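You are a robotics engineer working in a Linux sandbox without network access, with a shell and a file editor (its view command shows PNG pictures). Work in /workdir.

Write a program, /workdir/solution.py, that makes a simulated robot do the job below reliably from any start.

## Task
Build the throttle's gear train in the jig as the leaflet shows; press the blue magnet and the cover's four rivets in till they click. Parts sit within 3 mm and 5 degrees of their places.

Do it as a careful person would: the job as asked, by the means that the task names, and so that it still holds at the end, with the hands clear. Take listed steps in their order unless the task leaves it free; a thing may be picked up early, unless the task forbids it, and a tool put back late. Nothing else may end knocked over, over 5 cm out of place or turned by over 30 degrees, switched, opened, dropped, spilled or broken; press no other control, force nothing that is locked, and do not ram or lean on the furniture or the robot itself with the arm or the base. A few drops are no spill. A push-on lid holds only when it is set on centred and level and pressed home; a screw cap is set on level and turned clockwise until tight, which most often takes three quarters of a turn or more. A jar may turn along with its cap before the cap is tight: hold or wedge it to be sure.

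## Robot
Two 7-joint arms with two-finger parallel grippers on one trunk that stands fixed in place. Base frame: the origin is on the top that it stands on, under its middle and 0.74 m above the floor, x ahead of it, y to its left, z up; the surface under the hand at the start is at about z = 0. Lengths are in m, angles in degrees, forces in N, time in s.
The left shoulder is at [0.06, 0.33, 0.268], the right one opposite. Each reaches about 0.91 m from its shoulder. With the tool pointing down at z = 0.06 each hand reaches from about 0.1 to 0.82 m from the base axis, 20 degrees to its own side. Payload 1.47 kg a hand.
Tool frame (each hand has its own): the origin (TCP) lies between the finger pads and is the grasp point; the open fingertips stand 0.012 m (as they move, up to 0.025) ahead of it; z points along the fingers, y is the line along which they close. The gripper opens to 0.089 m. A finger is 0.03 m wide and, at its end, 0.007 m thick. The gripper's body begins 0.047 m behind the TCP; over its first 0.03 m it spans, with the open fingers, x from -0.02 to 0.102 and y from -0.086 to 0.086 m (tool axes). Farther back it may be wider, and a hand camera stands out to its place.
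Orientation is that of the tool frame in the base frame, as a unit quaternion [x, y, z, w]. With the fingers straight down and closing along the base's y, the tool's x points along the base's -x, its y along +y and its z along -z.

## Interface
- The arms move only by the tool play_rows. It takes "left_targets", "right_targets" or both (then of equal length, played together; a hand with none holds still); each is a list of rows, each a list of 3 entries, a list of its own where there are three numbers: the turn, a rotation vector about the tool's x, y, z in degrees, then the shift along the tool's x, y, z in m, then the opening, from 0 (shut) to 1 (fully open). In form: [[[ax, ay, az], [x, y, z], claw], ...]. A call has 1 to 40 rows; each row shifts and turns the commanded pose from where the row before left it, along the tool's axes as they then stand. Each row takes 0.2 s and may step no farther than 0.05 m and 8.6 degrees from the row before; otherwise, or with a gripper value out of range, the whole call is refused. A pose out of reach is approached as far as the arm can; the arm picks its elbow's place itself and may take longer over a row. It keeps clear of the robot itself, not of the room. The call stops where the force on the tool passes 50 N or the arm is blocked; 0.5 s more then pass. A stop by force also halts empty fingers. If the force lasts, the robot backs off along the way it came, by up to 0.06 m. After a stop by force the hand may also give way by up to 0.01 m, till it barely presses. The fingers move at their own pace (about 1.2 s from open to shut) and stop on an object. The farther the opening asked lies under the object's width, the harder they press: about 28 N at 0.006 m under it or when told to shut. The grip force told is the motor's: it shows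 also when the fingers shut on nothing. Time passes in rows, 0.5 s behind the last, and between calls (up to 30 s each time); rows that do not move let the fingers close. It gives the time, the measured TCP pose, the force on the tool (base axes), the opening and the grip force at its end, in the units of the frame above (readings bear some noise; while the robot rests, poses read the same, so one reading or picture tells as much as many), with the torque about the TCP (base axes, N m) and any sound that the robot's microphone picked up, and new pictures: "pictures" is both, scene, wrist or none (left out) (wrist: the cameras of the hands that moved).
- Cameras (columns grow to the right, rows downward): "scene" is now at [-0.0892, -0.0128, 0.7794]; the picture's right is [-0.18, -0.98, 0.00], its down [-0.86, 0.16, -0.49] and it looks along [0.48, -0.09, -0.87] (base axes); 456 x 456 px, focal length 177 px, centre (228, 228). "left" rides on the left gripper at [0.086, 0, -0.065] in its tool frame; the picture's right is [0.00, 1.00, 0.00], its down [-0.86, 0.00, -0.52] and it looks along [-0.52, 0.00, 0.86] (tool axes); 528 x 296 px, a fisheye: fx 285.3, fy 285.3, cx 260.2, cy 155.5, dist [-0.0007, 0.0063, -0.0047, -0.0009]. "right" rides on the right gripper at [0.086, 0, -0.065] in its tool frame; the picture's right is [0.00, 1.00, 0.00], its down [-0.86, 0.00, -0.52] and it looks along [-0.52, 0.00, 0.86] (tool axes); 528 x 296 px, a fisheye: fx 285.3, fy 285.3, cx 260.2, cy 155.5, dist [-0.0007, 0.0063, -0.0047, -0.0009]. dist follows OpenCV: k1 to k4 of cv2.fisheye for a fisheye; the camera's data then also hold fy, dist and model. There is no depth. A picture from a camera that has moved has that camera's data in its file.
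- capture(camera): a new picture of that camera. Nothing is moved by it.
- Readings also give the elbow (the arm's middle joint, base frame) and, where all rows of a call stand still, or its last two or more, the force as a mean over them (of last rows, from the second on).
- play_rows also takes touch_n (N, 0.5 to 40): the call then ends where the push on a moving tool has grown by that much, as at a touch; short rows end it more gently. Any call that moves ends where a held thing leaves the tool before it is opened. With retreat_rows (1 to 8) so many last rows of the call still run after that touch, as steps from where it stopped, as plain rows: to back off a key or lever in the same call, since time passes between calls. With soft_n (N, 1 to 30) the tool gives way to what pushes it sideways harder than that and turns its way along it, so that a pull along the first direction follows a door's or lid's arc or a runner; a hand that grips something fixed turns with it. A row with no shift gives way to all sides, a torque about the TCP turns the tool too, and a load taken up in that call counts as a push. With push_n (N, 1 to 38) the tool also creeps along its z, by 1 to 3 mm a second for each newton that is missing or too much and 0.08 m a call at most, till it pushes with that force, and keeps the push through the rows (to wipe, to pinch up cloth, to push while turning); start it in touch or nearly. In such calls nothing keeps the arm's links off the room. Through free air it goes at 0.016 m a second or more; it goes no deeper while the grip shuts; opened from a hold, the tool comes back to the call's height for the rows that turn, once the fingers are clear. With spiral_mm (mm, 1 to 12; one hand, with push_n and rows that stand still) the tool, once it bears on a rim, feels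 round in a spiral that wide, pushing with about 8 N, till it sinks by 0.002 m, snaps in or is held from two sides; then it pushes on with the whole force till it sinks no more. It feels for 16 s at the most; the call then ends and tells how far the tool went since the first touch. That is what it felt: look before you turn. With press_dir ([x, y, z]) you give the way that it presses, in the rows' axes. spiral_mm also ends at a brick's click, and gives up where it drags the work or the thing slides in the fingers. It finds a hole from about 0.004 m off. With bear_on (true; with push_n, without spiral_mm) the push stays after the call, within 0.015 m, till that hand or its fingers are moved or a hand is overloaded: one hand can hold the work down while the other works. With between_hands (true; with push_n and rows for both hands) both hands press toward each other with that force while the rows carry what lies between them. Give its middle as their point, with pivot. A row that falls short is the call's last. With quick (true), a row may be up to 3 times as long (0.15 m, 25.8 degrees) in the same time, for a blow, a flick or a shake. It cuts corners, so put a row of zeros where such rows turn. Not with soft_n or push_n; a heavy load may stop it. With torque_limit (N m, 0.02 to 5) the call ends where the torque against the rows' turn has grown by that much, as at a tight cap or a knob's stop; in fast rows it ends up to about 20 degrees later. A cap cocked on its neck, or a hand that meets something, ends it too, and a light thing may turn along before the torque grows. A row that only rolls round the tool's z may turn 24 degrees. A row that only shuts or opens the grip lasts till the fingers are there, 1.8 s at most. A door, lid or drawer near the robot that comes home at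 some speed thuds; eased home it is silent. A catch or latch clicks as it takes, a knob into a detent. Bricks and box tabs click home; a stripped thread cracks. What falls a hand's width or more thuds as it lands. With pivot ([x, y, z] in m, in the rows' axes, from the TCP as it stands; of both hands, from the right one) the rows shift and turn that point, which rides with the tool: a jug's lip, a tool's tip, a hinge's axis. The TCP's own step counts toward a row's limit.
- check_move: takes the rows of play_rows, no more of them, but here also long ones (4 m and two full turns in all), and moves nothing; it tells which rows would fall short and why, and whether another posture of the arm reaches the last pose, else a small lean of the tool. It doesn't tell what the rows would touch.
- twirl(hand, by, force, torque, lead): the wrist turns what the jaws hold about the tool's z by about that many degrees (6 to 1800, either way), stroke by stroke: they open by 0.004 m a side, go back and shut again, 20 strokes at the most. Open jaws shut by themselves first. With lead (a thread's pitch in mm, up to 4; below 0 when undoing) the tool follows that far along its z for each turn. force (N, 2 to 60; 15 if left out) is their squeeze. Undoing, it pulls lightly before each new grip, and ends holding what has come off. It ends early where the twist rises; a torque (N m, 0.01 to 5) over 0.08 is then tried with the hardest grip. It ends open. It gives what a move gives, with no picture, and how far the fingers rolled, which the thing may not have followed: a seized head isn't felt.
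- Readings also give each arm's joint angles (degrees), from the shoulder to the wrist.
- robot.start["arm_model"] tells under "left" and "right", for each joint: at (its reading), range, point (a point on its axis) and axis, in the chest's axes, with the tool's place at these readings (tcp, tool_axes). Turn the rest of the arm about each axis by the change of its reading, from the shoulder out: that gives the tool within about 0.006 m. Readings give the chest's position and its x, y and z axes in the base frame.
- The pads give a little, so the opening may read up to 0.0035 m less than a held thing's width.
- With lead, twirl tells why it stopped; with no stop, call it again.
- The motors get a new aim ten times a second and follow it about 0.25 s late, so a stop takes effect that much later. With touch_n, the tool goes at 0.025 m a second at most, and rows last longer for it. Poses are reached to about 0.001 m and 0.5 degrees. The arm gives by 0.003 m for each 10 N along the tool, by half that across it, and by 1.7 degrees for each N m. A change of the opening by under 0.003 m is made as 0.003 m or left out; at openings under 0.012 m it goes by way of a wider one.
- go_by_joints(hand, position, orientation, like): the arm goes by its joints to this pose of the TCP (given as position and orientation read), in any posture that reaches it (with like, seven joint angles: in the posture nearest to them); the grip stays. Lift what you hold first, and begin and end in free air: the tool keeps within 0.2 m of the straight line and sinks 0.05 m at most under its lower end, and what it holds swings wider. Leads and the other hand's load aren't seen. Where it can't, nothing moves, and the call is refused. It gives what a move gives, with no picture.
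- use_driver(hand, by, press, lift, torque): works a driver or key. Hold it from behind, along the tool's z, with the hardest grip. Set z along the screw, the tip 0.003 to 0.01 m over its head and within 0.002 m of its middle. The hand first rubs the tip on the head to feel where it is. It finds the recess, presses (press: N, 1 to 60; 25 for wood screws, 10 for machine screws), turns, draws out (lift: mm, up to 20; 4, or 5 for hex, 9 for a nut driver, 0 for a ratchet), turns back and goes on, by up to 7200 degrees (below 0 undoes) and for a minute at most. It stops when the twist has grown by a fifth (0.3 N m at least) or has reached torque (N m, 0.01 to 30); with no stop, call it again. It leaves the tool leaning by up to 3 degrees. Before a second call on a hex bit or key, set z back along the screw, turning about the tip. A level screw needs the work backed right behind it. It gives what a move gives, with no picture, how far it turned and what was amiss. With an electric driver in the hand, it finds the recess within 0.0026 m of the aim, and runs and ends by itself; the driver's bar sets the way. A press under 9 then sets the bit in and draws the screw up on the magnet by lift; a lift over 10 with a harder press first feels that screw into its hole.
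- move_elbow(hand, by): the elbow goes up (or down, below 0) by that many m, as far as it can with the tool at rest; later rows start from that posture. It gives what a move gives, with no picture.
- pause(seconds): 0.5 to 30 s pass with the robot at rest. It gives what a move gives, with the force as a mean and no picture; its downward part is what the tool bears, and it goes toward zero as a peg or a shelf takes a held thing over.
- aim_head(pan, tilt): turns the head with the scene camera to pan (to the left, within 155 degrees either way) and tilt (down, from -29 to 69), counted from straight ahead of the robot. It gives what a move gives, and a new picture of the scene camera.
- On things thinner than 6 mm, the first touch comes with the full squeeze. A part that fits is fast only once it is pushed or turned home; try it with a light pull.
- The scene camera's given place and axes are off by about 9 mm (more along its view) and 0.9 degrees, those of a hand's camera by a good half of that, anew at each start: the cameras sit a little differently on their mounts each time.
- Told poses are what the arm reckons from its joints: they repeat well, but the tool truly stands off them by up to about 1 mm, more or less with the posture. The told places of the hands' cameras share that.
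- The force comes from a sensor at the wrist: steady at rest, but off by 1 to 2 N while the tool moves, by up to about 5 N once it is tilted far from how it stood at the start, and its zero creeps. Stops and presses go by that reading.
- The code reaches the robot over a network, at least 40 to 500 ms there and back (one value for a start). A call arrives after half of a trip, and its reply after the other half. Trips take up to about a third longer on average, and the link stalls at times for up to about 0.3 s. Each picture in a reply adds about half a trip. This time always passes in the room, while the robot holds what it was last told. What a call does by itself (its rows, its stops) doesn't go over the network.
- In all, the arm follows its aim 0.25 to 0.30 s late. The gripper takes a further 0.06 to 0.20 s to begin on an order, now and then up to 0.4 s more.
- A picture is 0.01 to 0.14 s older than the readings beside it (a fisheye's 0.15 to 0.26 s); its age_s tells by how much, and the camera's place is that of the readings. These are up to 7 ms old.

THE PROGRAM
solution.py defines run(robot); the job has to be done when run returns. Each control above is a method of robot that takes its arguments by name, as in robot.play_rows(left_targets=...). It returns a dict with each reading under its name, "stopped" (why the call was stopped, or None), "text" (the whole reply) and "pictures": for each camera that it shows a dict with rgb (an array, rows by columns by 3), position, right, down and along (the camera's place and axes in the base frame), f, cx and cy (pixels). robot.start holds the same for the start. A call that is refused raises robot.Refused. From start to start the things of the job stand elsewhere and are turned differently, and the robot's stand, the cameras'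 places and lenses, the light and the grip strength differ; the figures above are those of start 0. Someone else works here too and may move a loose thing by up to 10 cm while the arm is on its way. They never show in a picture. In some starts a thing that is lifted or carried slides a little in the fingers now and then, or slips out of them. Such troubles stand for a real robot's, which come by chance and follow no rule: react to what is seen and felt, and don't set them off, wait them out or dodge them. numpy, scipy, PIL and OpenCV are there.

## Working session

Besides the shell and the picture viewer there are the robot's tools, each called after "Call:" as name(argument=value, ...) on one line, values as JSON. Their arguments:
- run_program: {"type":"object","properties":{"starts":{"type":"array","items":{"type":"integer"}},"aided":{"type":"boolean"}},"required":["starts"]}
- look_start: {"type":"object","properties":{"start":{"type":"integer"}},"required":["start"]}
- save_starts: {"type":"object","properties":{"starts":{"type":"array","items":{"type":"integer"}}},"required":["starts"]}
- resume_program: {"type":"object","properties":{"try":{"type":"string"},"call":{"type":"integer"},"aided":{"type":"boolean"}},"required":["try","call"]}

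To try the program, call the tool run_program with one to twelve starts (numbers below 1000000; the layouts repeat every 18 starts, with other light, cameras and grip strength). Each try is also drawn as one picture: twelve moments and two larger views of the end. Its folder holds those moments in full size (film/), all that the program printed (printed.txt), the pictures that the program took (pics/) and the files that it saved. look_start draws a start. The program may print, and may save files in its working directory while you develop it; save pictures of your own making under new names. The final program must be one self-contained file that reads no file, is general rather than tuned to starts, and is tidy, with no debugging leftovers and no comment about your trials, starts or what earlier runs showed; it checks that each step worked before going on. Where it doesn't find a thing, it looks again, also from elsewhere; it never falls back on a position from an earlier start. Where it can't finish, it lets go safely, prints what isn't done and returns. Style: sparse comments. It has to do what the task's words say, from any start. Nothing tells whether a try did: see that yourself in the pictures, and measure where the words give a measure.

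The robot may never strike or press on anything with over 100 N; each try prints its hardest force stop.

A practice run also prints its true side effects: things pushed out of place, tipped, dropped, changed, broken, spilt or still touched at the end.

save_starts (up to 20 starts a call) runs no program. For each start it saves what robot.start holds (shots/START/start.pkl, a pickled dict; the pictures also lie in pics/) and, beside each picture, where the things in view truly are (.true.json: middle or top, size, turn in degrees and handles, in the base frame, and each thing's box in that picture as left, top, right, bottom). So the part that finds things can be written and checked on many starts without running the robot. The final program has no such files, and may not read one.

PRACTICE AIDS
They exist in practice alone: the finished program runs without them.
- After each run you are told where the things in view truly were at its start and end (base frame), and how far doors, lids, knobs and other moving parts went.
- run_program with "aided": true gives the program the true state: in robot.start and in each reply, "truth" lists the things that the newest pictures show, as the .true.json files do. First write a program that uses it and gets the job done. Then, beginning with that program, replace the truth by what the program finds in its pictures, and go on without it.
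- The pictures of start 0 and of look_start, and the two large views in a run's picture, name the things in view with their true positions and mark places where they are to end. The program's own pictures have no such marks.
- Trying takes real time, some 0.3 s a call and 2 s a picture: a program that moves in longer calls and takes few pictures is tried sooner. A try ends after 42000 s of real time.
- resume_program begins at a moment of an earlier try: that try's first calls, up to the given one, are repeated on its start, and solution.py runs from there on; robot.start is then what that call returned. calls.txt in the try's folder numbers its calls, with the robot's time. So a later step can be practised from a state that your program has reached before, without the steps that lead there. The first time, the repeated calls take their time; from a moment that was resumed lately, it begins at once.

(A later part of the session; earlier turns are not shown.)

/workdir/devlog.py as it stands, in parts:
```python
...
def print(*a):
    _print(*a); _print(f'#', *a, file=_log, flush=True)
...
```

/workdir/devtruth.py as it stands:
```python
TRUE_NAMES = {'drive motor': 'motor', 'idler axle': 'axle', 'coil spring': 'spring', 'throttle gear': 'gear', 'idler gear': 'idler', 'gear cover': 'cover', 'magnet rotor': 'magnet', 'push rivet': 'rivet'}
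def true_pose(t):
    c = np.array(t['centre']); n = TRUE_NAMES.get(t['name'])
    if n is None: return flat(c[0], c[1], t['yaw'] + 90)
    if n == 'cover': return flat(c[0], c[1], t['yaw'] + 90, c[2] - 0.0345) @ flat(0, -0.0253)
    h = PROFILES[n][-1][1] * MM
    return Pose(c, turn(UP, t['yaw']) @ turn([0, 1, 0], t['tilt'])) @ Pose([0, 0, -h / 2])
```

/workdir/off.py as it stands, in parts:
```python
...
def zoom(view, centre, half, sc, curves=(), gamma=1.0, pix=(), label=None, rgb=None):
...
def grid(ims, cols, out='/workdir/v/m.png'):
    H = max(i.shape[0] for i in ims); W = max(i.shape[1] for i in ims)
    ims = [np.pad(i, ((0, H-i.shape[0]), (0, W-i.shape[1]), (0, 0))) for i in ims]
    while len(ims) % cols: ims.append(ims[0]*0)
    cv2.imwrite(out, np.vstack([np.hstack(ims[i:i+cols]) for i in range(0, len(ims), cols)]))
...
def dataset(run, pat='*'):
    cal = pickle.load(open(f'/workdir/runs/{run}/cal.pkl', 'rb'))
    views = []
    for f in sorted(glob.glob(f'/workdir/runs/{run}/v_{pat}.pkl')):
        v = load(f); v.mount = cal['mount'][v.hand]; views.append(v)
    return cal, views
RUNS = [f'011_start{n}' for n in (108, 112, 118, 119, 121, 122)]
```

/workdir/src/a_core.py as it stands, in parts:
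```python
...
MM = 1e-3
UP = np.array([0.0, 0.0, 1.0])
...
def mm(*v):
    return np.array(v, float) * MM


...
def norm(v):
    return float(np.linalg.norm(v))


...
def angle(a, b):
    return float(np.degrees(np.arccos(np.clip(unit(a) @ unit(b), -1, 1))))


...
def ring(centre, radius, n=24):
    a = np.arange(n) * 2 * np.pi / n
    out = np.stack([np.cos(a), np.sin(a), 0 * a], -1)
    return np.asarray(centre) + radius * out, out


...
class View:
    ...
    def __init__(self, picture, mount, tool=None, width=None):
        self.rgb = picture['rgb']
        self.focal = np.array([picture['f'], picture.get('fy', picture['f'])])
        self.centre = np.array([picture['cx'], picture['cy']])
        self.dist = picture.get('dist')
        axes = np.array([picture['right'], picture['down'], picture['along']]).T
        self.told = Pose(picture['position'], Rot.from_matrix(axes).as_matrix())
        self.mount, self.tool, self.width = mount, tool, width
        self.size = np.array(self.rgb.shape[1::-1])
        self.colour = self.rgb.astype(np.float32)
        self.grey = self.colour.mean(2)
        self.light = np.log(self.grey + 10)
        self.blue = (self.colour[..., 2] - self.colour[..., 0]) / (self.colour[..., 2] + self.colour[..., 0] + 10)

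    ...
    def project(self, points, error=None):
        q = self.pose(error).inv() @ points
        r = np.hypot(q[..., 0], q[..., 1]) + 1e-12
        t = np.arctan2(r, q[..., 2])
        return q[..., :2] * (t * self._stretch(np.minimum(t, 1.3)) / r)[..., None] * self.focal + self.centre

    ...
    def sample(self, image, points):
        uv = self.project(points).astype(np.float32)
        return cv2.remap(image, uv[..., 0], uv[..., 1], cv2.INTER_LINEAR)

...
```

View /workdir/v/m.png

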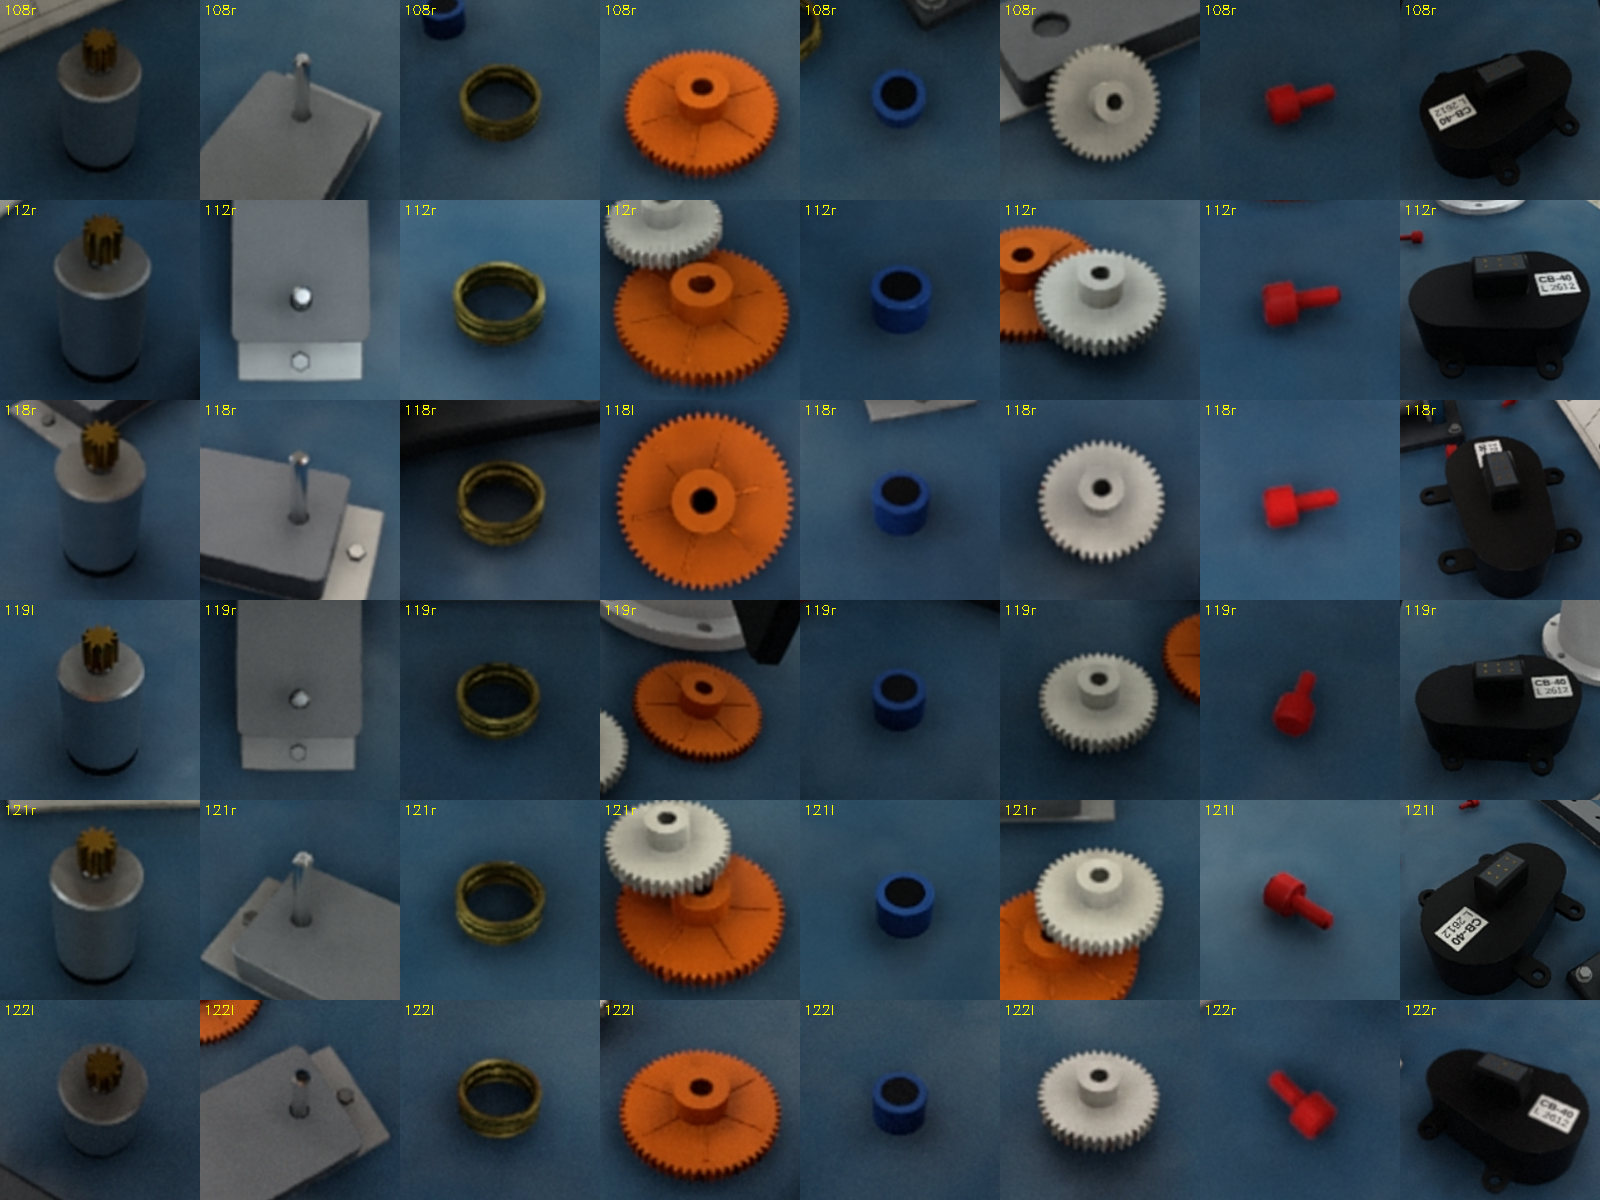

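```bash
cd /workdir && cat > t2.py <<'EOF'
from off import *
import collections
S = collections.defaultdict(list)
for run in RUNS + ['010_start6']:
    cal, views = dataset(run)
    mats = collections.defaultdict(list)
    for v in views:
        c = v.colour; r, g, b = c.transpose(2, 0, 1)
        m = (b > 1.3*r) & (g > 1.1*r) & (b > g) & (b < 1.7*g) & (g > 25)
        mat = np.median(c[m], 0); mats[v.hand].append(np.r_[mat[1], mat[0]/mat[1], mat[2]/mat[1], m.mean()])
        if 'close' not in v.name: continue
        for t in v.truth:
            n = TRUE_NAMES.get(t['name'])
            if not n or norm(v.project(np.array(t['centre'])) - v.centre) > 60 or (n == 'idler' and t['tilt']): continue
            P = true_pose(t)
            spots = dict(motor=[('cap', ring(mm(0,0,50), 10.5*MM)[0]), ('pin', ring(mm(0,0,64), 2*MM)[0])], spring=[('', ring(mm(0,0,11), 14*MM)[0])], gear=[('', ring(mm(0,0,7.5), 22*MM)[0]), ('bore', ring(mm(0,0,16), 1.5*MM)[0])],
               magnet=[('rim', ring(mm(0,0,13), 8.2*MM)[0]), ('top', ring(mm(0,0,13), 3*MM)[0])], idler=[('', ring(mm(0,0,18), 15*MM)[0]), ('bore', ring(mm(0,0,27), 1*MM)[0])], rivet=[('', ring(mm(0,0,21), 2*MM)[0])],
               cover=[('', ring(mm(0,62,47), 18*MM)[0]), ('label', ring(mm(0,-14,47), 7*MM)[0])], axle=[('holder', ring(mm(0,0,14), 12*MM)[0])])[n]
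            for k, pts in spots:
                col = np.median(v.sample(c, (P @ pts)[None])[0], 0); S[n+' '+k].append(col / mat * [44, 76, 102])
    for h, m in mats.items(): print(run, h, np.percentile(m, [5, 50, 95], axis=0).T.round(2).tolist())
for k, c in S.items():
    c = np.array(c); f = np.c_[c, c[:,1]/(c[:,0]+1), c[:,2]/(c[:,1]+1)]
    print(k, len(c), np.percentile(f, [0, 50, 100], axis=0).T.round(2).round(2).tolist().__repr__().replace('.0,', ','))
EOF
python3 t2.py
```

```text
011_start108 left [[56.4, 65.5, 75.85], [0.62, 0.64, 0.66], [1.21, 1.23, 1.28], [0.52, 0.61, 0.66]]
011_start108 right [[55.45, 66.5, 77.55], [0.61, 0.64, 0.66], [1.2, 1.23, 1.27], [0.53, 0.7, 0.78]]
011_start112 left [[62.4, 66.0, 68.95], [0.61, 0.63, 0.64], [1.24, 1.27, 1.3], [0.51, 0.62, 0.68]]
011_start112 right [[61.7, 73.0, 79.65], [0.58, 0.61, 0.64], [1.25, 1.29, 1.33], [0.54, 0.67, 0.85]]
011_start118 left [[64.2, 84.0, 99.8], [0.63, 0.67, 0.68], [1.23, 1.25, 1.32], [0.52, 0.61, 0.75]]
011_start118 right [[61.35, 75.5, 93.3], [0.62, 0.66, 0.68], [1.24, 1.29, 1.34], [0.48, 0.65, 0.87]]
011_start119 left [[65.0, 70.0, 86.65], [0.61, 0.62, 0.67], [1.23, 1.28, 1.31], [0.52, 0.64, 0.87]]
011_start119 right [[50.15, 57.0, 63.85], [0.58, 0.61, 0.63], [1.26, 1.29, 1.32], [0.53, 0.61, 0.75]]
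011_start121 left [[65.85, 79.5, 92.2], [0.61, 0.63, 0.65], [1.22, 1.25, 1.27], [0.55, 0.68, 0.87]]
011_start121 right [[68.55, 73.0, 83.0], [0.61, 0.63, 0.64], [1.22, 1.24, 1.27], [0.55, 0.7, 0.86]]
011_start122 left [[58.75, 67.0, 76.75], [0.63, 0.66, 0.68], [1.23, 1.26, 1.3], [0.54, 0.69, 0.86]]
011_start122 right [[68.55, 80.0, 90.15], [0.64, 0.65, 0.68], [1.22, 1.26, 1.3], [0.53, 0.61, 0.81]]
010_start6 left [[67.05, 71.0, 81.45], [0.6, 0.61, 0.63], [1.25, 1.27, 1.29], [0.51, 0.59, 0.63]]
010_start6 right [[69.7, 74.0, 80.65], [0.59, 0.6, 0.62], [1.28, 1.29, 1.33], [0.49, 0.61, 0.71]]
cover  12 [[13.28, 19.78, 25.04], [14.35, 21.31, 29.0], [15.32, 22.82, 31.06], [1, 1.05, 1.11], [0.92, 1, 1.08]]
cover label 12 [[130.89, 166.51, 211.44], [142.06, 182.26, 228.91], [143.6, 189.85, 227.07], [1.02, 1.08, 1.1], [0.98, 1, 1.06]]
rivet  48 [[25.19, 129.75, 176.5], [5.19, 22.61, 34.61], [6.42, 23.7, 36.97], [0.05, 0.17, 1.06], [0.88, 0.99, 1.31]]
motor cap 12 [[60.99, 84.62, 163.03], [64.43, 91.2, 187.96], [64.9, 87.92, 198.62], [0.92, 1.06, 1.15], [0.88, 0.98, 1.05]]
motor pin 12 [[55.94, 93.48, 187.35], [41.15, 72.1, 160.62], [6.9, 25.58, 62.17], [0.67, 0.81, 0.88], [0.16, 0.28, 0.54]]
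magnet rim 13 [[21.19, 29.26, 37.5], [50.84, 62.99, 71.91], [106.18, 120.81, 128.29], [1.81, 2.08, 2.4], [1.63, 1.93, 2.06]]
magnet top 13 [[4.89, 11.45, 23.7], [5.12, 14.76, 27.35], [5.54, 16.18, 31.93], [0.87, 1.11, 1.19], [0.91, 1.07, 1.16]]
spring  12 [[52.98, 70.87, 93.58], [50.57, 71.51, 89.64], [24.87, 41.32, 60.97], [0.87, 0.96, 1.21], [0.43, 0.55, 0.75]]
gear  13 [[145.09, 167.86, 221.73], [77.55, 84.04, 107.06], [11.5, 21.53, 63.31], [0.45, 0.5, 0.57], [0.14, 0.25, 0.59]]
gear bore 13 [[3.57, 38.4, 181.43], [0.85, 16.17, 197.49], [0, 0.71, 197.44], [0.1, 0.25, 1.08], [0, 0.29, 1.07]]
axle holder 10 [[80.85, 91.21, 107.77], [92.14, 101.61, 116.42], [97.85, 110.54, 121.19], [1.05, 1.12, 1.17], [1.03, 1.06, 1.09]]
idler  14 [[144.87, 174.96, 186.87], [169.63, 184.97, 195.39], [166.92, 178.95, 192.05], [1.01, 1.06, 1.16], [0.93, 0.96, 1.01]]
idler bore 14 [[5.04, 24.55, 59.81], [5.58, 27.59, 61.98], [6.21, 25.06, 57.01], [0.53, 1.03, 1.14], [0.67, 0.87, 0.94]]
```

```bash
cd /workdir && cat > src/e_vision.py <<'EOF'
# ---------------------------------------------------------------- seeing the parts

def ramp(x, middle, span):
    return np.clip(0.5 + (x - middle) / span, 0, 1).astype(np.float32)


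def shades(view):
    """For each colour of the job, how much each pixel shows it; the mat sets the white balance."""
    if view.shades is None:
        r, g, b = view.colour.transpose(2, 0, 1)
        mat = (b > 1.3 * r) & (g > 1.1 * r) & (b > g) & (b < 1.7 * g) & (g > 25)
        gain = [48, 76, 96] / np.median(view.colour[mat], 0) if mat.mean() > 0.03 else 1
        colour = cv2.GaussianBlur((view.colour * gain).astype(np.float32), (0, 0), 0.6)
        r, g, b = colour.transpose(2, 0, 1)
        warmth = (r - b) / (r + b + 20)
        core = cv2.GaussianBlur(colour * np.maximum(r - b, 0.1)[..., None] ** 2, (0, 0), 1.3)
        hue = (core[..., 1] - core[..., 2]) / np.maximum(core[..., 0] - core[..., 2], 1e-6)
        neutral = ramp(warmth, -0.15, 0.16) * (1 - ramp(warmth, 0.15, 0.15))
        view.shades = {
            'red': ramp(warmth, 0.25, 0.4) * (hue < 0.13),
            'orange': ramp(warmth, 0.3, 0.4) * ramp(r, 60, 40) * (hue >= 0.13) * (hue < 0.56),
            'brass': ramp(warmth + (g - b) / (g + b + 20), 0.17, 0.25) * (hue >= 0.56),
            'blue': ramp((b - 1.2 * g - 0.3 * r) / (b + 25), 0.1, 0.22),
            'white': ramp(np.minimum(r, b), 105, 70) * neutral,
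            'grey': neutral * ramp(g, 40, 24),
            'black': ramp(75 - b - 1.5 * np.abs(b - r), 5, 36),
            'mat': 1 - ramp(warmth, -0.13, 0.14),
        }
    return view.shades
EOF
sed -i 's/        self.mount, self.tool, self.width = mount, tool, width/        self.mount, self.tool, self.width, self.shades = mount, tool, width, None/' src/a_core.py
cat > t2.py <<'EOF'
from off import *
PAL = dict(red=(255,0,0), orange=(255,140,0), brass=(255,255,0), blue=(0,80,255), white=(160,160,160), grey=(60,90,60), black=(130,0,130))
def false(v): return np.clip(sum(shades(v)[k][..., None] * np.array(c) for k, c in PAL.items()), 0, 255).astype(np.uint8)
if __name__ == '__main__':
  ims = []
  for run in RUNS:
    cal, views = dataset(run, '*close')
    for n in ('motor', 'axle', 'spring', 'gear', 'magnet', 'idler', 'rivet', 'cover'):
        best = min([(norm(v.project(np.array(t['centre'])) - v.centre) + (0 if angle(v.eye - t['centre'], UP) > 18 else 30), k, t['centre']) for k, v in enumerate(views) for t in v.truth if TRUE_NAMES.get(t['name']) == n])
        h = 95 if n == 'cover' else 60
        ims.append(zoom(views[best[1]], best[2], h, 100/h, label=run[-3:] + views[best[1]].hand[0], rgb=false(views[best[1]])))
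  grid(ims, 8)
  ims = []
  for run in RUNS:
    cal, views = dataset(run, '*run')
    ims += [false(v)[::-1, ::-1, ::-1] for v in (views[0], views[3])]
  grid(ims, 3, 'v/m2.png')
EOF
python3 t2.py
```

```text
(no output)
```

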